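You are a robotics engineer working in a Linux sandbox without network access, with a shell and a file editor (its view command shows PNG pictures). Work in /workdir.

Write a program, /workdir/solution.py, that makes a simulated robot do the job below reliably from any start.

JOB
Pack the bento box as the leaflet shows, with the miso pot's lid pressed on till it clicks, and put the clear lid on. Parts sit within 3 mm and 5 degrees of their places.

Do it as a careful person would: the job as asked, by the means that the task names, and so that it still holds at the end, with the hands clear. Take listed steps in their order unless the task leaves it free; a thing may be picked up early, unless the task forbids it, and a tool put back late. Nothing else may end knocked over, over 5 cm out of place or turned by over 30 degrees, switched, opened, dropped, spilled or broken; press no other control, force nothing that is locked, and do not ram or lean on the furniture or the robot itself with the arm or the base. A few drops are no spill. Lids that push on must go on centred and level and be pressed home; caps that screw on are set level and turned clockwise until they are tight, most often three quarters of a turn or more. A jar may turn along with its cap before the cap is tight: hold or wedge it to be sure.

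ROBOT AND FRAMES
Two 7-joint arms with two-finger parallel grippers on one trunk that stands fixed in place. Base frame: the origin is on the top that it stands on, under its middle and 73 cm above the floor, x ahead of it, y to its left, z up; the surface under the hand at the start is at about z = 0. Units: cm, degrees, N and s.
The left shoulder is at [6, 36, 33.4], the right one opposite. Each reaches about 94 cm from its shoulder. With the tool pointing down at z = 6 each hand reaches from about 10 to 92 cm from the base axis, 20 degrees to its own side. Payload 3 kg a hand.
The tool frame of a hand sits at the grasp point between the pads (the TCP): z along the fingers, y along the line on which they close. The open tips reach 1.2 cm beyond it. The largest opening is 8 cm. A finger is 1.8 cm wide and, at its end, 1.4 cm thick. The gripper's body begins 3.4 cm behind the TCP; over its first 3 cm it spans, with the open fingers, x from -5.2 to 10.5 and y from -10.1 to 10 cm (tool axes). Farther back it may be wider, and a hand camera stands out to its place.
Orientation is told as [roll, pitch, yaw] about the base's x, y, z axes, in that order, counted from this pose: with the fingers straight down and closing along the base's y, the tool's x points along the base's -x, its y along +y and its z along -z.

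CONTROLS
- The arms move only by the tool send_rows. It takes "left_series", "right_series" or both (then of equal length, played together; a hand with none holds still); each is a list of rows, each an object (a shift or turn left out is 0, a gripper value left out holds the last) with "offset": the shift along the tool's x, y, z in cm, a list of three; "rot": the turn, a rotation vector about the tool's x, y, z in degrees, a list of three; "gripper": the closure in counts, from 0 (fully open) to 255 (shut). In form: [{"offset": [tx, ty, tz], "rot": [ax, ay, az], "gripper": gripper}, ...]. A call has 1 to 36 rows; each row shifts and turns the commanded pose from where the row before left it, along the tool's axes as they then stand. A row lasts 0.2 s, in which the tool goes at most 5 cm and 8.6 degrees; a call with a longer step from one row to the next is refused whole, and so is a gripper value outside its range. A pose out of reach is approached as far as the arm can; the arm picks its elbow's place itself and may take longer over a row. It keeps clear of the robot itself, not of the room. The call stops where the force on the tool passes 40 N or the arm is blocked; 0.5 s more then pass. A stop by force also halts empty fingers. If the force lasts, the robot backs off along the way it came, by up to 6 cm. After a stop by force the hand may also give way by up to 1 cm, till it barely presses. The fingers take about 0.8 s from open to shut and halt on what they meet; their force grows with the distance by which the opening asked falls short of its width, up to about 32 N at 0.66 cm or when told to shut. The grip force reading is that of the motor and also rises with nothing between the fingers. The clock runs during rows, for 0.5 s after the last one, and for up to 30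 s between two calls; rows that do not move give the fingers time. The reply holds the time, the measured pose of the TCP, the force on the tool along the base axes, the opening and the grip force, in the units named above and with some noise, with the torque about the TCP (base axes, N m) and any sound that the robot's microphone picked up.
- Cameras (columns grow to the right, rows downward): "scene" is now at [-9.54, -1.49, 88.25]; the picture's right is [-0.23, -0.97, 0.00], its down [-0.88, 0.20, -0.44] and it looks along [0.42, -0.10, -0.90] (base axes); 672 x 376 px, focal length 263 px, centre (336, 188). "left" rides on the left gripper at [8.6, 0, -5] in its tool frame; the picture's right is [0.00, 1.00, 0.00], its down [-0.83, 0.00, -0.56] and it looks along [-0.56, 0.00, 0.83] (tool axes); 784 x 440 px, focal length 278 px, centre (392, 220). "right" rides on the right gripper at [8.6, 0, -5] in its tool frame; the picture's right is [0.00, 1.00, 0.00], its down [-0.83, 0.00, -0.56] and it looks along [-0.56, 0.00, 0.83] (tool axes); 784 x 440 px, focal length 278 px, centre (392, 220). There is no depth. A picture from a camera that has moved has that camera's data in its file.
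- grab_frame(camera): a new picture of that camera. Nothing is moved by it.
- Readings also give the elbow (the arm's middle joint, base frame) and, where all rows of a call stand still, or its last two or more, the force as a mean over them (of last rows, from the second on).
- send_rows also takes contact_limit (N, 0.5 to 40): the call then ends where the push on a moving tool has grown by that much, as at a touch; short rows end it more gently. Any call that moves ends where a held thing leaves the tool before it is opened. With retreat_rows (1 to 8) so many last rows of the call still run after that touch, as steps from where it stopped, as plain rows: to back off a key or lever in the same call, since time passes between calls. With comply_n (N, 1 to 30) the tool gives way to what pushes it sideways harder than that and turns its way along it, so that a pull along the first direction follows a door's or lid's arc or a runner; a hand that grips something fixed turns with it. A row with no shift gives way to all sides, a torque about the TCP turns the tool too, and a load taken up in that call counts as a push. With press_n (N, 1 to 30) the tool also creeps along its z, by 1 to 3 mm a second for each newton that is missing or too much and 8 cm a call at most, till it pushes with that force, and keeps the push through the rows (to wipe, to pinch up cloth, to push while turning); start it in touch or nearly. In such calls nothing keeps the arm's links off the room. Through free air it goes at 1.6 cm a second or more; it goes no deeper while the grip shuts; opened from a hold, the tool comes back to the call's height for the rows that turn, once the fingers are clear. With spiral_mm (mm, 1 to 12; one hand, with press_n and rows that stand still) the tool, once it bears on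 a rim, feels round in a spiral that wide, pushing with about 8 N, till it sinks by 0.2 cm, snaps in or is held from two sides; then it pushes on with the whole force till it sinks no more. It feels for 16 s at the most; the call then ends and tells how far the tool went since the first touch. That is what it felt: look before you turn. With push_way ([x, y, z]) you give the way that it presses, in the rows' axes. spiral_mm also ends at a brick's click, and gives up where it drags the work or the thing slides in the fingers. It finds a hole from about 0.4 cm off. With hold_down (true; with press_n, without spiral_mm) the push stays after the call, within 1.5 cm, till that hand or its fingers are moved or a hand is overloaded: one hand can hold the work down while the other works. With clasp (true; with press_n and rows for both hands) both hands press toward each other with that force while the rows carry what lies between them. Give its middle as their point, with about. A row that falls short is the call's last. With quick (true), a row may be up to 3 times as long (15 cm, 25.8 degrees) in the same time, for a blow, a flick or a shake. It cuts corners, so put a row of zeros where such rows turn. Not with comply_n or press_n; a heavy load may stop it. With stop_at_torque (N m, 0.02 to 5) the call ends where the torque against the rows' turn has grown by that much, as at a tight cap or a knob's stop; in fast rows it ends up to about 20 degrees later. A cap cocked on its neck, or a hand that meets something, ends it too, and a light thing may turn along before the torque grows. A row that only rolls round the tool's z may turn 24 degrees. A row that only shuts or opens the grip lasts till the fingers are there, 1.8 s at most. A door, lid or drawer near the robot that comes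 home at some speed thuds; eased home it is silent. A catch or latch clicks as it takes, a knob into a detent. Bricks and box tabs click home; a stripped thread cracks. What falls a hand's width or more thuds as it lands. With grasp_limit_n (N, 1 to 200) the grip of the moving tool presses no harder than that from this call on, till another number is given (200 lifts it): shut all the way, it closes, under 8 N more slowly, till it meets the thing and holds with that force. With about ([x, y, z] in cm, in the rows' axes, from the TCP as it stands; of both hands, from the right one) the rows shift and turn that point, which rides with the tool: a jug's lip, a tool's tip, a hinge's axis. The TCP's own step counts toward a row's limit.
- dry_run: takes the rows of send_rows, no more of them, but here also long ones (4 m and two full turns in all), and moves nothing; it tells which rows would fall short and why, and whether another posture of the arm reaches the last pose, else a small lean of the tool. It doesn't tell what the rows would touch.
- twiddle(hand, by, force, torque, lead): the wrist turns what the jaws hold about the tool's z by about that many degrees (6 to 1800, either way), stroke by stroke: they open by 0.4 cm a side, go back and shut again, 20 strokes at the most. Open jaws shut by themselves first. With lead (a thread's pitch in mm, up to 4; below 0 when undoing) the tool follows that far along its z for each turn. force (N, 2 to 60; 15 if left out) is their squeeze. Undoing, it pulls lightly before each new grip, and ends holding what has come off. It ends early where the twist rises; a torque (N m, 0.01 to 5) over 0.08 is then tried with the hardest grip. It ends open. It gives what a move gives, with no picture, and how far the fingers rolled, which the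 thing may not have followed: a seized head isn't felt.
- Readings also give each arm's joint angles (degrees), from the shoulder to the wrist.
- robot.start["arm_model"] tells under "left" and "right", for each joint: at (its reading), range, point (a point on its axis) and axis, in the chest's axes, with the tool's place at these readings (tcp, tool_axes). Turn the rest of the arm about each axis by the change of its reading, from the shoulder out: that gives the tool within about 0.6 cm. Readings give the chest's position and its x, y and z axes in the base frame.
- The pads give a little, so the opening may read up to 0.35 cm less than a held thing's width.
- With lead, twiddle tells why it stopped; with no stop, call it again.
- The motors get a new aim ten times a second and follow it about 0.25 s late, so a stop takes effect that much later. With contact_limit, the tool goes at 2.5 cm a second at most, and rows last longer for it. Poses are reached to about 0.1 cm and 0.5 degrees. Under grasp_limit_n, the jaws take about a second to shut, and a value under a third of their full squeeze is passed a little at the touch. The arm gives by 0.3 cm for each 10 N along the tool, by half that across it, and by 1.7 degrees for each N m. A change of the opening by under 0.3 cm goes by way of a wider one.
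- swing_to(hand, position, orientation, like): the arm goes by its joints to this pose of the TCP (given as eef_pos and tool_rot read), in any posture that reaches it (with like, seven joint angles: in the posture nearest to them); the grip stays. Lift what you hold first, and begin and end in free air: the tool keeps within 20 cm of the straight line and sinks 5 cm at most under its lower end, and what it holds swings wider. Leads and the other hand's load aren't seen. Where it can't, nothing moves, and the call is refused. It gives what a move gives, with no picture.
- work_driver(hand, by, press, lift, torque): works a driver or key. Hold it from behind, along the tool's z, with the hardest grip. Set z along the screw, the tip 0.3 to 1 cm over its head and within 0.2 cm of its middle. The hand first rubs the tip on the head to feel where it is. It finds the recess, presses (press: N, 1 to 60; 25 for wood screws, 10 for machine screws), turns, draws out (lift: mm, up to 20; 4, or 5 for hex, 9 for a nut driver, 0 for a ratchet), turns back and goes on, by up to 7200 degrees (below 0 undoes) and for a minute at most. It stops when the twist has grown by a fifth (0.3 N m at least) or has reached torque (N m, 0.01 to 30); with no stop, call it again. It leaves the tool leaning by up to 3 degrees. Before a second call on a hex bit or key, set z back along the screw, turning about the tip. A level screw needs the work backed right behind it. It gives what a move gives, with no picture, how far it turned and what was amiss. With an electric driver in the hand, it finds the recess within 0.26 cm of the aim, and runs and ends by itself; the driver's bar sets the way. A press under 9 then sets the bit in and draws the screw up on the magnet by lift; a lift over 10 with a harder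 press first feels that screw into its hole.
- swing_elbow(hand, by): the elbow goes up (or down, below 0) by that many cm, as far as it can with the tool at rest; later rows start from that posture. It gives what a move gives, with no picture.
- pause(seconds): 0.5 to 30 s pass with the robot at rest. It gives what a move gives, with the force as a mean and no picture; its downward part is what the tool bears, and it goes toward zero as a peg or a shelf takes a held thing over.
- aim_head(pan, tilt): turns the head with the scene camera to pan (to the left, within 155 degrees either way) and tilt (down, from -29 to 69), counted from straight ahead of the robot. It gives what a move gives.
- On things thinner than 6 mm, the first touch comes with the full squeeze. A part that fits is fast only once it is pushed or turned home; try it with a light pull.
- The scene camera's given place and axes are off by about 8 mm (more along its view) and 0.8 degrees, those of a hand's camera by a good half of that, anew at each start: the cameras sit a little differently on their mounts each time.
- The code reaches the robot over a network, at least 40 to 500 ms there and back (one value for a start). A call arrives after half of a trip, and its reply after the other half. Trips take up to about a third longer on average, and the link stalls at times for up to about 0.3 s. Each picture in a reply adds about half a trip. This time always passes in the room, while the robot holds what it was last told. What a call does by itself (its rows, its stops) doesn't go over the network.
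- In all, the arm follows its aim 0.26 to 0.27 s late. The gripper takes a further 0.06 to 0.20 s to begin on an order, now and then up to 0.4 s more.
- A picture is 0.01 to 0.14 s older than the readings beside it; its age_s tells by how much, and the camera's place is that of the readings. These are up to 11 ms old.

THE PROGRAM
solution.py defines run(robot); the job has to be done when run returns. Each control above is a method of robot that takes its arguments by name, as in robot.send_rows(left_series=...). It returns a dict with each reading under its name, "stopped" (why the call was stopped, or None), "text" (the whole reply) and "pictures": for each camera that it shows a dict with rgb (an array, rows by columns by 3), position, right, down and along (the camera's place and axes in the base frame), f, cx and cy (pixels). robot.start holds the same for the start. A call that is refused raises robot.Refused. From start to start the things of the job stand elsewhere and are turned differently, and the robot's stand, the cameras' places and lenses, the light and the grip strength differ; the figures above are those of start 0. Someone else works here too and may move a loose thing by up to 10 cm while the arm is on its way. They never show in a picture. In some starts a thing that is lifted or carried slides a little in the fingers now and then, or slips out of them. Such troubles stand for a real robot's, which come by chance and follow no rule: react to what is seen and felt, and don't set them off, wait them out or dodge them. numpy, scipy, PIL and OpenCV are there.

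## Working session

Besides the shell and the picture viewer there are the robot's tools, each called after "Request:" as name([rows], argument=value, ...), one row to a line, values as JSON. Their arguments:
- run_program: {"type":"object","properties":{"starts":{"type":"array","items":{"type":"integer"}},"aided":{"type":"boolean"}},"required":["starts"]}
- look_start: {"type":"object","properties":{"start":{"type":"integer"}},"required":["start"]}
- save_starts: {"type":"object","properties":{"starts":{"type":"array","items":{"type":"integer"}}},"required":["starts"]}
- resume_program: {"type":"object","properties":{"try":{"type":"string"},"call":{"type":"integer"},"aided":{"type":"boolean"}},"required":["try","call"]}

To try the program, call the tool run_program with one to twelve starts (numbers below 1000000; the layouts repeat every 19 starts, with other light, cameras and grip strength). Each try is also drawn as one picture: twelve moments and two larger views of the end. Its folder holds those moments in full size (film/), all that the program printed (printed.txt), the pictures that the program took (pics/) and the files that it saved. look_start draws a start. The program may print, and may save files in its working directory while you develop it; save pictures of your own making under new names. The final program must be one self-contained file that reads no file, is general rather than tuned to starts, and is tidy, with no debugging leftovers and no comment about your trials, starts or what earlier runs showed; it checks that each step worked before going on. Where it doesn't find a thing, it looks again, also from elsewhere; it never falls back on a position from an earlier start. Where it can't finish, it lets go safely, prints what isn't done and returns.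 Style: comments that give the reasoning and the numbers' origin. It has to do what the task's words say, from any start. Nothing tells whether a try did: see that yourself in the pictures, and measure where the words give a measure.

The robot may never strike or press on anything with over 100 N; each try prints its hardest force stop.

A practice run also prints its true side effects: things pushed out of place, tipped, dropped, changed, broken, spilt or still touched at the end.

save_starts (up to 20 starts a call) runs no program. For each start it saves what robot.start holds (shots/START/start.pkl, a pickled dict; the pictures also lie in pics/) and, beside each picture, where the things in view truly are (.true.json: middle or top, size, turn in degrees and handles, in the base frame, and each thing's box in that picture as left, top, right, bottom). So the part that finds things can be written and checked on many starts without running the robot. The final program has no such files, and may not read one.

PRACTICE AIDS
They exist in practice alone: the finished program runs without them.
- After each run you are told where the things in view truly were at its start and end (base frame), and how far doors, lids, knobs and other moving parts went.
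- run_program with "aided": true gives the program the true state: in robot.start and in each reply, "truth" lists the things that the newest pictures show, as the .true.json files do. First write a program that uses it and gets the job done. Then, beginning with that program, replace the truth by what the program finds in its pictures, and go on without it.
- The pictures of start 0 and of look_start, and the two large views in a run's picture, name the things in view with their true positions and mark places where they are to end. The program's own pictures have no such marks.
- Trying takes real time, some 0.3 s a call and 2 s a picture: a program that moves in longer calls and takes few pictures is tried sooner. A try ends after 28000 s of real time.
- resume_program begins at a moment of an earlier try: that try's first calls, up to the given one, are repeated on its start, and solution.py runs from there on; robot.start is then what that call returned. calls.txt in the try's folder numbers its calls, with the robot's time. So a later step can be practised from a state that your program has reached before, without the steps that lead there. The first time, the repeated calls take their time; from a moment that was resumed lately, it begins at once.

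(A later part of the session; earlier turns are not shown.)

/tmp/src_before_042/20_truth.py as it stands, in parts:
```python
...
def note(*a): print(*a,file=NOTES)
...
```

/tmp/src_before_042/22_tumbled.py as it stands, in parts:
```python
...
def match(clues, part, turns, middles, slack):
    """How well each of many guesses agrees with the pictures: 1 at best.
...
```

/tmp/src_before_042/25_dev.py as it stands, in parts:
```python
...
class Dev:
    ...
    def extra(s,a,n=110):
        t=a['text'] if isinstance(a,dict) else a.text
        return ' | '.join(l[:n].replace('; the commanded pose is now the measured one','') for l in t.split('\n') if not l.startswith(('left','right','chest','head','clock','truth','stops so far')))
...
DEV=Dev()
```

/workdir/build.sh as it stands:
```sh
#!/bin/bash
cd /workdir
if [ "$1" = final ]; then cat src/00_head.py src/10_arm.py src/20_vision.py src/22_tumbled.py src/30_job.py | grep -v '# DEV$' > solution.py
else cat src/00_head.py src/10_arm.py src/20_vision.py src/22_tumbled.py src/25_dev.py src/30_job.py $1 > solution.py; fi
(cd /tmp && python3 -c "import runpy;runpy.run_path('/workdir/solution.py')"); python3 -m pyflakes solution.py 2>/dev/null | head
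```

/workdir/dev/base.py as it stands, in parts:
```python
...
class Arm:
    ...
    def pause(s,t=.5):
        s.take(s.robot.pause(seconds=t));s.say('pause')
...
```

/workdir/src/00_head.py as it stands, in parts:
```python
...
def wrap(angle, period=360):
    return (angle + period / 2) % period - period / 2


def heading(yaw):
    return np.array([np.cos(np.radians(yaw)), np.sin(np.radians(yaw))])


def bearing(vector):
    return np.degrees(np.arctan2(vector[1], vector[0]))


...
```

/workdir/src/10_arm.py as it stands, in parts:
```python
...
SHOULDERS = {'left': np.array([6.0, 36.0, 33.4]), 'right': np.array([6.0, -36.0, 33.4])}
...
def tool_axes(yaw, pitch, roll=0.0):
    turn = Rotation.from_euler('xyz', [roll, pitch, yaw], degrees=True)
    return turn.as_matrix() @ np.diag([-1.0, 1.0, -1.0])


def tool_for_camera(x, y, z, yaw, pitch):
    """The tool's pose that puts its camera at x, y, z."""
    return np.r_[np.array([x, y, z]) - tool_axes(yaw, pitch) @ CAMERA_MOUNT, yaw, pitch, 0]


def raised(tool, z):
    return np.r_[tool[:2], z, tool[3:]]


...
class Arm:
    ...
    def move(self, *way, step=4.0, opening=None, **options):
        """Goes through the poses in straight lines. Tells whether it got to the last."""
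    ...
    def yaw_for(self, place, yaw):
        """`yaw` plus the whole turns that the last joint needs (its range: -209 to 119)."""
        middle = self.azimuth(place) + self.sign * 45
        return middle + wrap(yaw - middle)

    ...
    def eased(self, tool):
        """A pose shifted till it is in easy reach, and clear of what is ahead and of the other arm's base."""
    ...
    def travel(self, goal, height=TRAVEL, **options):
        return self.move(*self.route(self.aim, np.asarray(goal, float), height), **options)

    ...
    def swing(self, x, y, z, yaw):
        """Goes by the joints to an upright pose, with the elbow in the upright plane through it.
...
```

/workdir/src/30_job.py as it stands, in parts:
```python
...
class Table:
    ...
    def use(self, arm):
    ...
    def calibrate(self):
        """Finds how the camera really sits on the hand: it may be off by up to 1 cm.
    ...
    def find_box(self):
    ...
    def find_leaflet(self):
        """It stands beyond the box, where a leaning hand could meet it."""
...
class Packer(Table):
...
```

```bash
cd /workdir && cat tools/kin.py | head -50; grep -n "^62[5-8]" runs/042_start35/trace.txt | cut -c150-600; grep -nE "^(59[0-9]|60[0-9]) " runs/042_start35/trace.txt | cut -c1-200; grep -h "leant" runs/04[12]_start29/trace.txt | cut -c1-260 | head
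```

```text
import pickle, numpy as np
from scipy.spatial.transform import Rotation as Rot
from scipy.optimize import least_squares
M=pickle.load(open('/workdir/shots/0/start.pkl','rb'))['arm_model']
R0=np.diag([-1.,1,-1])
def rpy(r=0,p=0,y=0): return Rot.from_euler('xyz',[r,p,y],degrees=True).as_matrix()@R0
def fk(side,q):
    m=M[side];R=np.eye(3);t=np.zeros(3);pts=[]
    for a,p,ax,qq in zip(m['at'],m['point'],m['axis'],q):
        p=np.array(p);pts.append(R@p+t+[0,0,33.4]);Q=Rot.from_rotvec(np.radians(qq-a)*np.array(ax)/np.linalg.norm(ax)).as_matrix()
        t=t+R@(p-Q@p);R=R@Q
    return R@m['tcp']+t+[0,0,33.4],R@np.array(m['tool_axes']).T,pts
def ik(side,p,R,q0):
    lo,hi=np.array(M[side]['range']).T
    def f(q):
        a,B,_=fk(side,q);return np.r_[a-p,20*Rot.from_matrix(B@R.T).as_rotvec(),(q-q0)*1e-4]
    s=least_squares(f,np.clip(q0,lo+1,hi-1),bounds=(lo,hi));return s.x,np.linalg.norm(s.fun[:6])
.1 -0.2] J [  39   77   64   66  -67   73 -112] 
8.01 F [ 0.7 -0.7 -0.4] J [  40   77   64   66  -67   73 -112] 
8.01 F [-0.1 -0.6 -0.8] J [  40   77   64   66  -67   73 -112] 
418:590 t859 send_ r look_down_on/look_from/travel n3 at [34.5 -5.7  9.9 96.1 24.1  0.3] e [ 0.08 -0.23  0.06  0.1   0.1   0.3 ] o7.95 F [-0.1  0.1  0.5] J [ 16  15  34 140 -33  51 -18] 
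419:592 t861 send_ r nudge/reach_over/travel n4 at [ 34.9 -11.4   8.4  95.4  -0.1   0. ] e [ 0.06 -0.19 -0.15 -0.37 -0.1   0.  ] o3.87 F [ 1.1  0.7 -0.2] J [  0   7  37 159 -16  16 -44] 
420:593 t863 send_ r nudge/stroke/feel_to n9 at [ 34.8 -11.    4.4  95.9   0.1   0.1] e [ 0.01 -0.06 -0.03 -0.24  0.    0.1 ] o3.87 F [-1.  -0.4 -0.7] J [ 11  16  22 156 -35  11 -30] 
421:594 t864 send_ r nudge/stroke/trim n1 at [ 34.8 -11.1   4.3  95.9   0.1   0.1] e [ 0.06 -0.08 -0.06 -0.15  0.07  0.17] o3.87 F [0.9 0.6 0.4] J [ 11  17  22 156 -35  11 -30] 
422:595 t866 send_ r nudge/stroke/feel_to n7 at [ 34.8 -11.1   3.8  95.9   0.1   0.1] e [ 0.03 -0.06  0.39 -0.02  0.17  0.27] o3.87 F [ 0.4 -0.2  1.3] J [ 12  18  20 155 -37  10 -28] stopped in row 6 
423:596 t868 send_ r nudge/stroke/drag n7 at [ 35.1 -11.3   3.8  95.9   0.    0.1] e [ 0.03  0.07 -0.03  0.   -0.1   0.  ] o3.87 F [-1.6  0.6  3.7] J [ 12  18  20 155 -36  10 -29] 
424:597 t869 send_ r nudge/stroke/rise n4 at [ 35.2 -11.4   8.5  95.9   0.1   0.1] e [ 0.04 -0.12 -0.03  0.    0.1   0.  ] o3.87 F [ 0.7  0.2 -0.7] J [ -1   7  37 159 -16  16 -44] 
425:598 t871 send_ r look_down_on/look_from/travel n6 at [29.6  1.1 16.9 95.6 34.  -0.2] e [ 0.21 -0.02 -0.05 -0.3  -0.2  -0.2 ] o8.02 F [ 0.2  0.4 -1.2] J [ 22  17  43 126 -28  75 -13] 
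426:600 t872 send_ r look_down_on/look_from/travel n3 at [34.6 -5.6  9.6 95.8 24.   0. ] e [ 0.01 -0.02 -0.3  -0.1   0.    0.  ] o8.02 F [ 0.1 -0.2 -0.7] J [ 14  17  37 139 -35  51 -17] 
427:602 dry_run right bring/choose/can_follow right hand would fall short: row 7 (row 7: the arm would meet the other arm; short by 0.5 cm and 0.0 degrees; another posture of the arm reaches the last 
428:603 dry_run right bring/choose/can_follow right hand would fall short: row 7 (row 7: the arm would meet the other arm; short by 0.5 cm and 0.0 degrees; another posture of the arm reaches the last 
429:604 dry_run right bring/choose/can_follow right hand would fall short: row 7 (row 7: the arm would meet the other arm; short by 0.4 cm and 0.0 degrees; another posture of the arm reaches the last 
430:605 dry_run right bring/choose/can_follow right hand would fall short: row 7 (row 7: the arm would meet the other arm; short by 0.4 cm and 0.0 degrees; another posture of the arm reaches the last 
431:606 dry_run right bring/choose/can_follow right hand would fall short: row 6 (row 6: the arm would meet the other arm; short by 1.3 cm and 0.0 degrees; another posture of the arm reaches the last 
432:607 dry_run right bring/choose/can_follow right hand would fall short: row 6 (row 6: the arm would meet the other arm; short by 1.2 cm and 0.0 degrees; another posture of the arm reaches the last 
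433:608 dry_run right bring/choose/can_follow right hand would fall short: row 7 (row 7: the arm would meet the other arm; short by 0.5 cm and 0.0 degrees; another posture of the arm reaches the last 
434:609 dry_run right bring/choose/can_follow every row is in reach
155 t268 send_ r use/park/travel n15 at [ 45.6 -19.9  29.4   5.5  -0.4   0.1] e [ -4.44  17.13 -28.63   5.5   -0.4    0.1 ] o3.77 F [-0.2 -0.9 -0.2] J [ 57 -22 -34 144 -15  55  28] the right forearm leant on something, up to 57 N | hardest press of base, trunk
156 t269 send_ r park/swing/rise n1 at [ 45.4 -19.9  32.4   5.6  -0.4   0. ] e [-0.11 -0.01  0.01  0.1   0.   -0.1 ] o3.77 F [-0.1 -0.1 -0.7] J [ 56 -24 -32 142 -15  60  28] the right forearm leant on something, up to 14 N | hardest press of base, trunk or arm
157 t271 swing r use/park/swing n0 at [ 50. -37.  58.   0.   0.   0.] e [  4.48 -17.13  25.64  -5.5    0.4   -0.1 ] o3.77 F [ 0.5 -1.2  0.4] J [ -1 -18   0 101   0  97  -1] the right forearm leant on something, up to 27 N | hardest press of base, trunk or arm 
525 t816 send_ r use/park/travel n20 at [ 46.9 -24.7  50.8   9.4   7.2   0.1] e [-3.11 12.26 -7.21  9.4   7.2   0.1 ] o7.97 F [-0.5  0.4 -0.3] J [ 50 -22 -28 112  -8  95  15] the right forearm leant on something, up to 55 N | hardest press of base, trunk or ar
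911 t1497 send_ r use/park/travel n20 at [ 47.6 -27.6  52.1   7.5   5.7  -0.1] e [-2.36  9.4  -5.93  7.5   5.7  -0.1 ] o8.00 F [-0.9  0.5  0. ] J [ 51 -24 -31 110 -10  96  14] the right forearm leant on something, up to 62 N | hardest press of base, trunk or a
912 t1498 send_ r park/swing/rise n1 at [ 47.7 -27.7  55.1   7.4   5.5   0. ] e [ 0.02 -0.12  0.01 -0.1  -0.2   0.1 ] o8.00 F [-0.3 -0.2  0.3] J [ 50 -22 -30 105 -10 100  14] the right forearm leant on something, up to 19 N | hardest press of base, trunk or ar
843 t1215 send_ r withdraw/park/travel n20 at [ 46.  -22.3  47.9  12.2   6.8   0. ] e [ -4.04  14.74 -10.06  12.2    6.8    0.  ] o7.95 F [ 0.3 -0.1 -0.2] J [ 57 -24 -31 117 -10  91  17] the right forearm leant on something, up to 22 N | stopped in row 16 (rig
844 t1216 send_ r park/swing/rise n1 at [ 45.9 -22.2  51.   12.2   6.7   0. ] e [-0.07  0.07  0.01  0.   -0.1   0.  ] o7.95 F [-0.3 -0.5 -0.5] J [ 57 -24 -30 112 -10  95  17] the right forearm leant on something, up to 8 N
```

```bash
cd /workdir && cat > tools/elbow.py <<'E'
import sys,re,glob,numpy as np
sys.path.insert(0,'/workdir/tools');from kin import *
for d in sorted(sum([glob.glob('/workdir/runs/%s_start*'%a) for a in sys.argv[1:]],[])):
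    rows=[]
    for l in open(d+'/trace.txt'):
        m=re.match(r'(\d+) t\d+ \w+ (\w) (\S+) n\d+ at \[(.*?)\].*J \[(.*?)\]',l)
        if not m: continue
        side='right' if m[2]=='r' else 'left';q=np.array(m[5].split(),float);e=fk(side,q)[2][3]
        rows.append((abs(e[1]) if e[1]*(1 if side=='left' else -1)>0 else 0,int(m[1]),m[2],m[3],m[4],q,'leant' in l,e))
    r=max(rows,key=lambda r:r[0]);j=max(rows,key=lambda r:abs(r[5][2]))
    print(d[14:],'out %.0f'%r[0],r[1],r[2],r[3][-28:],np.array(r[4].split(),float).round().astype(int)[:5],r[5].astype(int)[:4],'| J3',int(j[5][2]),j[2],j[3][-22:],'n>46:',sum(r[0]>46 for r in rows),'LEANT %s'%[r[7].round().astype(int).tolist() for r in rows if r[6]][:1] if any(r[6] for r in rows) else '')
E
python3 tools/elbow.py 039 040 042; python3 - <<'E'
import sys;sys.path.insert(0,'/workdir/tools');from kin import *
print(M['right']['range']); print(fk('right',[10.2,-7.8,5.6,124.8,.9,62.9,15.3])[2][3])
E
```

```text
039_start42 out 50 360 r ook_down_on/look_from/travel [ 28 -21  35  87   0] [ 37 -57  -3 162] | J3 112 r ut_in/set_down/feel_to n>46: 2 
039_start43 out 64 331 l withdraw/park/travel [42 46 42  0  0] [-113   71  129  133] | J3 132 l park/swing/rise n>46: 2 
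039_start44 out 43 245 r look_round/look_from/travel [ 40 -26  22  85   5] [ 45 -24 -28 160] | J3 71 r round/look_from/travel n>46: 0 
039_start45 out 53 366 l withdraw/park/travel [42 46 42  0  0] [-138   49  137  136] | J3 140 l withdraw/park/rise n>46: 4 
039_start46 out 51 305 r lift_elbow/swing/rise [ 34 -44  22 -66  24] [ 29 -42 -58 160] | J3 80 r run/bring/carry n>46: 2 
039_start47 out 65 339 l use/park/travel [42 46 42  0  0] [-111   74  131  133] | J3 131 l use/park/travel n>46: 1 
039_start48 out 47 84 l look_round/look_from/travel [ 36  28  11 -83   5] [-102   21  106  167] | J3 128 l lift_elbow/swing/rise n>46: 1 LEANT [[8, -43, 65]]
039_start49 out 49 412 r withdraw/park/rise [ 30 -21  22  -8  24] [ 64 -32 -41 160] | J3 124 r round/look_from/travel n>46: 4 
040_start100 out 63 645 l withdraw/park/travel [42 46 42  0  0] [-117   67  131  134] | J3 131 l withdraw/park/travel n>46: 2 
040_start20 out 43 559 l use/park/travel [42 46 42  0  0] [ 17 -38 -26 137] | J3 71 r lift_elbow/swing/rise n>46: 0 
040_start21 out 39 32 r take/close_on/feel_to [ 46 -37   4  78   0] [-14  17   9 154] | J3 71 r wn_on/look_from/travel n>46: 0 
040_start22 out 42 551 r lift_elbow/swing/rise [ 36 -11  16  94   0] [-75  20 108 156] | J3 108 r lift_elbow/swing/rise n>46: 0 
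040_start23 out 40 634 r withdraw/park/travel [ 50 -37  58   0   0] [ 22 -20 -18 102] | J3 53 r wn_on/look_from/travel n>46: 0 
040_start25 out 39 645 r use/park/travel [ 50 -37  58   0   0] [ 22 -19 -18 101] | J3 57 r lift_elbow/swing/rise n>46: 0 
040_start26 out 37 128 r use/park/travel [ 50 -37  58   0   0] [  9 -18  -8 102] | J3 55 l wn_on/look_from/travel n>46: 0 
040_start27 out 42 497 l withdraw/park/travel [42 46 42  0  0] [ 13 -37 -23 138] | J3 68 r lift_elbow/swing/rise n>46: 0 
040_start28 out 40 332 r use/park/travel [ 50 -37  58   0   0] [ 24 -19 -20 101] | J3 55 r lift_elbow/swing/rise n>46: 0 
040_start29 out 56 586 l withdraw/park/travel [42 46 42  0  0] [-134   53  136  136] | J3 140 l withdraw/park/rise n>46: 1 
040_start30 out 41 687 l withdraw/park/travel [42 46 42  0  0] [ 10 -36 -21 138] | J3 91 r lift_elbow/swing/rise n>46: 0 
040_start31 out 41 383 r use/park/rise [26 -5 25 95  0] [ 56 -26   1 158] | J3 52 r lift_elbow/swing/rise n>46: 0 
042_start21 out 56 322 r hand_over/park/rise [ 41  -6  29 180   0] [ 99 -47 -72 157] | J3 -91 r rescue/hand_over/trim n>46: 17 LEANT [[6, -54, 61]]
042_start29 out 44 843 r withdraw/park/travel [ 46 -22  48  12   7] [ 57 -24 -31 117] | J3 76 r round/look_from/travel n>46: 0 LEANT [[6, -44, 65]]
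042_start32 out 38 365 r advance/lift_elbow/swing [21 -1 22 99  0] [ 66 -19   1 158] | J3 63 l wn_on/look_from/travel n>46: 0 
042_start34 out 45 1148 r withdraw/park/travel [ 50 -37  58   0   0] [ 51 -25 -38 101] | J3 56 r round/look_from/travel n>46: 0 
042_start35 out 50 115 l hand_over/park/rise [ 41   6  31 180   0] [ 85 -35 -52 155] | J3 -81 l rescue/hand_over/trim n>46: 2 
042_start36 out 51 475 l use/park/travel [42 46 42  0  0] [ 37 -46 -39 136] | J3 -121 l take/close_on/feel_to n>46: 8 
042_start37 out 49 89 r look_round/look_from/travel [ 26 -16  26   0   5] [ 50 -44  -7 168] | J3 -48 r find/look_from/travel n>46: 1 
042_start38 out 41 630 r use/park/travel [ 50 -37  58   0   0] [ 30 -20 -24 102] | J3 56 l carry/carry/travel n>46: 0 
[[-164.0, 164.0], [-99.0, 99.0], [-164.0, 164.0], [6.0, 174.0], [-164.0, 164.0], [-33.0, 179.0], [-209.0, 119.0]]
[  9.64421169 -34.52737598  65.8221136 ]
```

```bash
cd /workdir && cat > /tmp/exp_elb.py <<'E'


def swivel(r, side):
    sh = SHOULDERS[side]; e = np.array(r[side + '_elbow']) - sh
    roll, pitch, yaw = r[side + '_tool_rot']
    w = np.array(r[side + '_eef_pos']) - 20.7 * tool_axes(yaw, pitch, roll)[:, 2] - sh
    return e[1] * heading(bearing(w))[0] - e[0] * heading(bearing(w))[1]


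def run(robot):
    robot = DEV.wrap(robot)
    P = Packer(robot)
    P.use(P.arms['right']); P.find_box(); P.calibrate(); P.find_leaflet()
    b = P.box
    def rep(tag, r, arm):
        s = arm.side
        note(tag, 't%.1f' % r['clock'], 'side %.1f' % swivel(r, s), 'elbow', np.array(r[s + '_elbow']), 'J', np.round(r[s + '_joint angles']).astype(int), 'at', np.r_[r[s + '_eef_pos'], r[s + '_tool_rot'][::-1]] - arm.aim, DEV.extra(r, 200))
    for side in ('right', 'left'):
        arm = P.arms[side]
        if side == 'left':
            P.arm.swing(50, -37, 58, 0); P.arm = arm; arm.move(raised(arm.aim, 34))
        s = arm.sign
        for k, st in enumerate([(b[0], b[1], 26, 90 * s, 34), (b[0] - 4, b[1] - 8 * s, 18, 90 * s, 24), (b[0] + 6, b[1] - 8 * s, 18, 90 * s, 5), (40, -30 * s, 24, 0, 14),
                   (30, -25 * s, 24, 90 * s, 5), (22, 25 * s, 18, 90 * s, 24), (b[0], b[1], 35, 90 * s, 0), (b[0], b[1], 14, 0, 0), (b[0], b[1] - 8 * s, 14, 180 * s, 0), (45, -20 * s, 30, 0, 34)]):
            tool = tool_for_camera(*st); tool[3] = arm.yaw_for(tool, st[3])
            arm.travel(arm.eased(tool))
            rep('%s %d go  ' % (side, k), robot.pause(seconds=0.5), arm) if False else None
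            class X: pass
            self = arm
            r = robot.pause(seconds=0.5); rep('%s %d go  ' % (side, k), r, arm)
            try:
                r = robot.swing_elbow(hand=side, by=30); rep('%s %d lift' % (side, k), r, arm)
            except robot.Refused as e: note('refused', str(e)[:200])
E
./build.sh /tmp/exp_elb.py
```

```text
(no output)
```

Request:
run_program(starts=[29], aided=true)

```text
start 29: the program ran to its end; ended at 156 s after 82 calls; force stops 0; side effects: none; picture: runs/043_start29/film.png
truly, at the start (base frame, cm): bento box middle [29.0, 5.7, 2.4], turned -82.0 degrees; long divider middle [45.5, -22.6, 2.9], turned -84.0 degrees; short divider middle [42.0, -23.0, 2.9], turned -84.0 degrees; rice roll middle [35.6, 42.3, 2.3], turned -84.0 degrees; rice roll middle [36.2, 35.8, 2.3], turned -84.0 degrees; rice roll middle [36.9, 29.3, 2.3], turned -84.0 degrees; omelette slice middle [28.1, 34.9, 2.0], turned -84.0 degrees; omelette slice middle [28.8, 28.5, 2.0], turned -84.0 degrees; sushi roll middle [20.8, 34.2, 2.1], turned -84.0 degrees; sushi roll middle [21.5, 27.7, 2.1], turned -84.0 degrees; meatball middle [27.4, 41.6, 2.2], turned -84.0 degrees; green side cup middle [46.4, 19.3, 1.0], turned -107.0 degrees; orange side cup middle [46.2, 10.1, 1.0], turned -85.0 degrees; miso pot middle [44.3, 2.8, 1.3], turned -92.0 degrees; bento lid middle [23.2, -26.7, 1.7], turned -96.0 degrees; pot lid middle [46.8, -3.1, 0.6], turned 120.0 degrees
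truly, at the end (base frame, cm): bento box middle [29.0, 5.7, 2.4], turned -82.0 degrees; long divider middle [45.5, -22.6, 2.9], turned -84.0 degrees; short divider middle [42.0, -23.0, 2.9], turned -84.0 degrees; rice roll middle [35.6, 42.3, 2.3], turned -84.0 degrees; rice roll middle [36.2, 35.8, 2.3], turned -84.0 degrees; rice roll middle [36.9, 29.3, 2.3], turned -84.0 degrees; omelette slice middle [28.1, 34.9, 2.0], turned -84.0 degrees; omelette slice middle [28.8, 28.5, 2.0], turned -84.0 degrees; sushi roll middle [20.8, 34.2, 2.1], turned -84.0 degrees; sushi roll middle [21.5, 27.7, 2.1], turned -84.0 degrees; cherry tomato middle [20.1, 40.8, 2.1], turned -84.0 degrees; meatball middle [27.4, 41.6, 2.2], turned -84.0 degrees; green side cup middle [46.4, 19.3, 1.0], turned -107.0 degrees; orange side cup middle [46.2, 10.1, 1.0], turned -85.0 degrees; miso pot middle [44.3, 2.8, 1.3], turned -92.0 degrees; bento lid middle [23.2, -26.7, 1.7], turned -96.0 degrees
```

```bash
cd /workdir && grep -E "^(right|left|refused)" runs/043_start29/notes.txt | sed -E 's/ +/ /g' | cut -c1-260
```

```text
right 0 go t36.6 side -4.2 elbow [ 17.64 -18.3 58.22] J [ 48 26 22 107 -20 82 -10] at [-0.01 -0.04 0.15 0. 0.1 0.2 ] 
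right 0 lift t37.6 side -4.2 elbow [ 17.64 -18.3 58.22] J [ 48 26 22 107 -20 82 -10] at [-0.01 -0.04 0.14 0. 0.1 0.2 ] 
right 1 go t40.0 side -4.0 elbow [ 15.93 -21.69 61.13] J [ 44 18 23 133 -20 55 -8] at [-0.12 -0.02 0.12 0. 0. -0.2 ] 
right 1 lift t41.0 side -4.0 elbow [ 15.93 -21.69 61.13] J [ 44 18 23 133 -20 55 -8] at [-0.12 -0.02 0.12 0. 0. -0.2 ] 
right 2 go t43.5 side -3.3 elbow [ 17.63 -24.46 61.67] J [ 34 16 21 132 -15 38 -24] at [-0.01 -0.15 0.21 0.1 0.3 0. ] 
right 2 lift t44.5 side -3.3 elbow [ 17.63 -24.46 61.67] J [ 34 16 21 132 -15 38 -24] at [-0.01 -0.15 0.21 0.1 0.3 0. ] 
right 3 go t49.4 side -0.0 elbow [ 14.21 -34.96 65.08] J [ 9 0 -1 143 2 51 6] at [-0.02 -0.03 0.15 0. 0.1 -0.2 ] 
right 3 lift t50.4 side -0.0 elbow [ 14.21 -34.96 65.08] J [ 9 0 -1 143 2 51 6] at [-0.02 -0.03 0.15 0. 0.1 -0.2 ] 
right 4 go t55.2 side 1.3 elbow [ 0.5 -39.09 65.42] J [ 34 -26 7 170 -1 39 -49] at [-0.03 -0.05 0.01 0.2 -0.1 -0.1 ] 
right 4 lift t56.2 side 1.3 elbow [ 0.5 -39.09 65.42] J [ 34 -26 7 170 -1 39 -49] at [-0.03 -0.05 0.01 0.2 -0.1 -0.1 ] 
right 5 go t61.4 side -6.3 elbow [20.69 -8.35 42.12] J [ 54 62 34 62 -34 89 -3] at [-0.04 -0.04 0.09 0.1 -0.1 -0.1 ] 
right 5 lift t62.4 side -6.3 elbow [20.69 -8.35 42.12] J [ 54 62 34 62 -34 89 -3] at [-0.04 -0.04 0.09 0.1 -0.1 -0.1 ] 
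right 6 go t66.1 side -2.4 elbow [ 12.14 -28.23 64.48] J [ 10 5 56 120 -5 57 -21] at [-0.12 0. 0.06 0.2 0.1 0. ] 
right 6 lift t67.1 side -2.4 elbow [ 12.14 -28.23 64.48] J [ 10 5 56 120 -5 57 -21] at [-0.12 0. 0.06 0.2 0.1 0. ] 
right 7 go t71.9 side -6.2 elbow [ 22.09 -24.99 59.45] J [ 23 23 28 132 -22 29 68] at [-0.1 -0.05 0.08 0. 0.1 0. ] 
right 7 lift t73.4 side -3.0 elbow [ 19.89 -22.67 59.82] J [ 37 21 15 133 -11 28 61] at [-0.11 -0.02 0.07 0. 0.1 0. ] 
right 8 go t81.4 side -4.0 elbow [ 13.43 -28.68 64.24] J [ 1 6 62 162 -20 16 -99] at [ -0.1 -0.06 0.08 -359.9 0.1 0. ] 
right 8 lift t82.4 side -4.0 elbow [ 13.43 -28.68 64.24] J [ 1 6 62 162 -20 16 -99] at [ -0.09 -0.06 0.08 -359.9 0.1 0. ] 
right 9 go t90.3 side -7.0 elbow [ 22.39 -38.45 61.41] J [-30 19 49 119 -2 81 22] at [-0.04 0.01 0.12 0.2 0.1 0.1 ] 
right 9 lift t91.5 side -4.4 elbow [ 21.58 -35.98 62.07] J [-18 16 37 119 2 81 19] at [-0.05 0.04 0.09 0.2 0.1 0.2 ] 
left 0 go t101.1 side 4.3 elbow [15.88 25.73 62.71] J [ 24 12 39 130 -23 74 -12] at [ 0.1 -0.03 -0.04 0.4 0. 0.4 ] 
left 0 lift t102.1 side 4.3 elbow [15.88 25.73 62.71] J [ 24 12 39 130 -23 74 -12] at [ 0.1 -0.03 -0.04 0.4 0. 0.4 ] 
left 1 go t104.6 side 2.6 elbow [13.12 27.9 64.1 ] J [ 21 6 38 152 -22 47 -12] at [-0.01 0.01 -0.09 0.1 0.1 0. ] 
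left 1 lift t105.6 side 2.6 elbow [13.12 27.9 64.1 ] J [ 21 6 38 152 -22 47 -12] at [-0.01 0.01 -0.09 0.1 0.1 0. ] 
left 2 go t108.3 side 1.9 elbow [14.31 29.59 64.17] J [ 12 5 34 150 -13 30 -33] at [0.01 0.01 0.01 0. 0. 0.2 ] 
left 2 lift t109.2 side 1.9 elbow [14.31 29.59 64.17] J [ 12 5 34 150 -13 30 -33] at [0.01 0.01 0.01 0. 0. 0.2 ] 
left 3 go t114.2 side -0.1 elbow [14.4 34.84 64.73] J [ -6 0 14 143 2 51 6] at [ 0.01 -0.03 0.03 -0.1 0.1 -0.1 ] 
left 3 lift t115.2 side -0.1 elbow [14.4 34.84 64.73] J [ -6 0 14 143 2 51 6] at [ 0.01 -0.03 0.03 -0.1 0.1 -0.1 ] 
left 4 go t120.0 side -5.2 elbow [-2.21 36.19 64.95] J [ 22 -27 22 169 10 40 -56] at [ 0.01 -0.01 0.06 0.2 -0.2 0.1 ] 
left 4 lift t121.0 side -5.2 elbow [-2.21 36.19 64.95] J [ 22 -27 22 169 10 40 -56] at [ 0. -0. 0.06 0.2 -0.2 0.1 ] 
left 5 go t125.5 side 5.1 elbow [19.64 7.81 42.53] J [ 57 60 28 62 -30 88 -5] at [-0.03 -0.05 0.05 0. -0.2 0.2 ] 
left 5 lift t126.6 side 4.0 elbow [18.54 7.58 43.14] J [ 60 59 23 62 -25 87 -6] at [-0.04 -0.07 0.04 0. -0.1 0.1 ] 
left 6 go t130.7 side -4.2 elbow [ 2.58 33.58 65.78] J [ 31 -16 28 139 9 55 -37] at [ 0. -0.05 0. 0. -0.1 0.1 ] 
left 6 lift t131.6 side -4.2 elbow [ 2.58 33.58 65.78] J [ 31 -16 28 139 9 55 -37] at [ 0. -0.05 0. 0. -0.1 0.1 ] 
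left 7 go t136.5 side 2.9 elbow [18.39 28.04 62.54] J [ 20 12 21 149 -13 20 53] at [-0.01 -0.09 -0.07 0.1 -0.3 -0.1 ] 
left 7 lift t137.5 side 2.9 elbow [18.39 28.04 62.54] J [ 20 12 21 149 -13 20 53] at [-0.01 -0.09 -0.07 0.1 -0.3 -0.1 ] 
left 8 go t145.4 side -2.5 elbow [ 7.51 28.94 65.26] J [ 14 -4 48 170 14 12 -132] at [-0.02 -0.09 -0.03 0.2 0.1 0.1 ] 
left 8 lift t146.3 side -2.5 elbow [ 7.51 28.94 65.26] J [ 14 -4 48 170 14 12 -132] at [-0.03 -0.08 -0.03 0.2 0.1 0.1 ] 
left 9 go t154.2 side -13.1 elbow [16.9 19.1 59.1] J [-100 -31 111 118 31 89 -7] at [-0.1 0. -0.08 -0.3 -0.2 -0.4 ] 
left 9 lift t155.7 side -6.6 elbow [18.38 25.45 61.87] J [-119 -18 133 119 20 84 3] at [-0.1 -0.02 -0.06 -0.2 -0.1 -0.2 ] 
```

```bash
cd /workdir && cat > /tmp/el2.py <<'E'
import sys,re,glob,numpy as np
sys.path.insert(0,'/workdir/tools');from kin import *
def head(a): return np.array([np.cos(a),np.sin(a)])
big=[]
for d in sorted(sum([glob.glob('/workdir/runs/%s_start*'%a) for a in sys.argv[1:]],[])):
    rows=[];last={}
    for l in open(d+'/trace.txt'):
        m=re.match(r'(\d+) t\d+ \w+ (\w) (\S+) n\d+ at \[(.*?)\].*J \[(.*?)\]',l)
        if not m: continue
        side='right' if m[2]=='r' else 'left';s=1 if side=='right' else -1;q=np.array(m[5].split(),float);pts=fk(side,q)[2];sh=np.array([6,-36*s,33.4])
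        e=pts[3]-sh;w=pts[5]-sh;a=np.arctan2(w[1],w[0]);out=-s*(e[1]*np.cos(a)-e[0]*np.sin(a));y=-s*e[1]
        p=last.get(side,(0,0));last[side]=(out,y)
        rows.append((out,y,p[0],p[1]))
        if y>5 and p[1]<=5: big.append((d[14:],m[1],m[2],m[3][-30:],'swivel %.0f->%.0f'%(p[0],out),'y %.0f->%.0f'%(p[1],y),np.array(m[4].split(),float).round().astype(int)[:5].tolist()))
    R=np.array(rows);print(d[14:],'n',len(R),'out>2:',int(((R[:,0]>2)&(R[:,2]<=2)).sum()),'out>4:',int(((R[:,0]>4)&(R[:,2]<=4)).sum()),'in>8:',int(((R[:,0]<-8)&(R[:,2]>=-8)).sum()),'in>12:',int(((R[:,0]<-12)&(R[:,2]>=-12)).sum()),'range %.0f %.0f'%(R[:,0].min(),R[:,0].max()))
for b in big: print(*b)
E
python3 /tmp/el2.py 040 042
```

```text
040_start100 n 428 out>2: 22 out>4: 18 in>8: 5 in>12: 0 range -10 27
040_start20 n 440 out>2: 27 out>4: 18 in>8: 0 in>12: 0 range -6 12
040_start21 n 270 out>2: 21 out>4: 16 in>8: 0 in>12: 0 range -7 16
040_start22 n 656 out>2: 21 out>4: 28 in>8: 0 in>12: 0 range -5 12
040_start23 n 439 out>2: 25 out>4: 18 in>8: 0 in>12: 0 range -6 9
040_start25 n 508 out>2: 26 out>4: 20 in>8: 1 in>12: 1 range -13 11
040_start26 n 452 out>2: 22 out>4: 11 in>8: 0 in>12: 0 range -6 13
040_start27 n 370 out>2: 16 out>4: 12 in>8: 0 in>12: 0 range -6 10
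040_start28 n 367 out>2: 17 out>4: 12 in>8: 0 in>12: 0 range -6 11
040_start29 n 420 out>2: 23 out>4: 14 in>8: 1 in>12: 0 range -9 22
040_start30 n 474 out>2: 29 out>4: 14 in>8: 1 in>12: 0 range -9 25
040_start31 n 351 out>2: 17 out>4: 20 in>8: 0 in>12: 0 range -2 13
042_start21 n 231 out>2: 23 out>4: 15 in>8: 2 in>12: 0 range -9 23
042_start29 n 534 out>2: 13 out>4: 17 in>8: 1 in>12: 0 range -10 17
042_start32 n 526 out>2: 34 out>4: 27 in>8: 0 in>12: 0 range -4 11
042_start34 n 757 out>2: 47 out>4: 30 in>8: 0 in>12: 0 range -6 13
042_start35 n 438 out>2: 30 out>4: 31 in>8: 1 in>12: 0 range -11 19
042_start36 n 951 out>2: 62 out>4: 36 in>8: 5 in>12: 1 range -17 30
042_start37 n 69 out>2: 12 out>4: 5 in>8: 1 in>12: 0 range -12 7
042_start38 n 523 out>2: 29 out>4: 28 in>8: 0 in>12: 0 range -2 12
040_start100 310 r use/park/rise swivel -0->-0 y 4->6 [22, -4, 25, 83, 0]
040_start100 485 r use/park/travel swivel -4->15 y -13->15 [50, -37, 58, 0, 0]
040_start100 628 l put_in/cover/feel_to swivel 26->26 y 4->5 [27, -3, 10, 174, -3]
040_start100 645 l withdraw/park/travel swivel 21->27 y 3->27 [42, 46, 42, 0, 0]
040_start20 559 l use/park/travel swivel -0->11 y -6->7 [42, 46, 42, 0, 0]
040_start22 551 r lift_elbow/swing/rise swivel 8->10 y 0->6 [36, -11, 16, 94, 0]
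040_start27 497 l withdraw/park/travel swivel 2->10 y -15->6 [42, 46, 42, 0, 0]
040_start29 585 l withdraw/park/rise swivel 8->11 y 4->8 [25, 5, 22, -172, 34]
040_start30 687 l withdraw/park/travel swivel 2->9 y -15->5 [42, 46, 42, 0, 0]
040_start31 383 r use/park/rise swivel -0->-0 y 3->5 [26, -5, 25, 95, 0]
042_start21 132 r look_round/look_from/travel swivel 0->-1 y -3->6 [26, -15, 24, 92, 24]
042_start21 140 r use/park/travel swivel -2->5 y -9->5 [50, -37, 58, 0, 0]
042_start21 164 r bring/rescue/hand_over swivel 13->18 y 5->9 [41, 0, 22, -180, 0]
042_start21 229 r look_round/look_from/travel swivel 1->4 y 3->6 [41, -32, 24, 135, 24]
042_start21 246 r look_round/look_from/travel swivel 2->3 y -1->11 [26, -20, 24, 93, 24]
042_start21 271 r look_round/look_from/travel swivel 3->10 y -0->13 [27, -18, 24, 92, 24]
042_start21 290 r look_round/look_from/travel swivel 0->-2 y -3->6 [27, -18, 24, 92, 24]
042_start21 306 r bring/rescue/hand_over swivel 9->21 y 3->13 [41, -1, 23, -180, 0]
042_start29 843 r withdraw/park/travel swivel -3->7 y -21->8 [46, -22, 48, 12, 7]
042_start34 1126 r carry/carry/lift swivel -5->6 y -5->6 [30, -37, 12, 3, 25]
042_start34 1148 r withdraw/park/travel swivel -2->9 y -10->9 [50, -37, 58, 0, 0]
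042_start35 100 l bring/rescue/hand_over swivel -1->16 y -4->9 [41, 1, 23, -180, 0]
042_start35 616 r carry/carry/travel swivel 10->19 y -26->6 [35, -6, 8, 96, 0]
042_start36 39 r see_divider/look_from/travel swivel 0->1 y 1->5 [55, -51, 17, -30, 14]
042_start36 86 r look_round/look_from/travel swivel -0->1 y -5->6 [30, -30, 26, 23, 5]
042_start36 351 l take/close_on/feel_to swivel 17->25 y -0->12 [29, 0, 6, -108, -30]
042_start36 365 l look_round/look_from/travel swivel 27->30 y 1->11 [30, 2, 12, -108, 5]
042_start36 475 l use/park/travel swivel 1->18 y -3->15 [42, 46, 42, 0, 0]
042_start36 562 r take/close_on/feel_to swivel 1->11 y -2->6 [37, -20, 6, -1, -19]
042_start36 574 r look_down_on/look_from/travel swivel 15->21 y -13->9 [34, -11, 17, 43, 34]
042_start36 741 l use/park/travel swivel 1->15 y -3->11 [42, 46, 42, 0, 0]
042_start36 1382 l use/park/travel swivel -0->11 y -13->7 [42, 46, 42, 0, 0]
042_start37 45 r look_round/look_from/travel swivel -6->-3 y -2->5 [31, -16, 26, 93, 5]
042_start37 57 r look_round/look_from/travel swivel 3->-12 y -11->8 [12, -4, 26, 0, 5]
042_start37 69 r look_round/look_from/travel swivel 1->-2 y -10->8 [26, -14, 26, 0, 5]
042_start37 89 r look_round/look_from/travel swivel -1->3 y -10->13 [26, -16, 26, 0, 5]
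042_start37 95 r find/look_from/travel swivel -3->7 y -8->7 [32, -32, 23, 0, 34]
042_start37 101 r look_round/look_from/travel swivel -2->4 y -14->10 [26, -10, 26, 0, 5]
042_start37 121 r survey/look_from/travel swivel -3->7 y -7->7 [32, -32, 23, 0, 34]
042_start37 128 r withdraw/park/travel swivel -1->6 y -0->6 [50, -37, 58, 0, 0]
```

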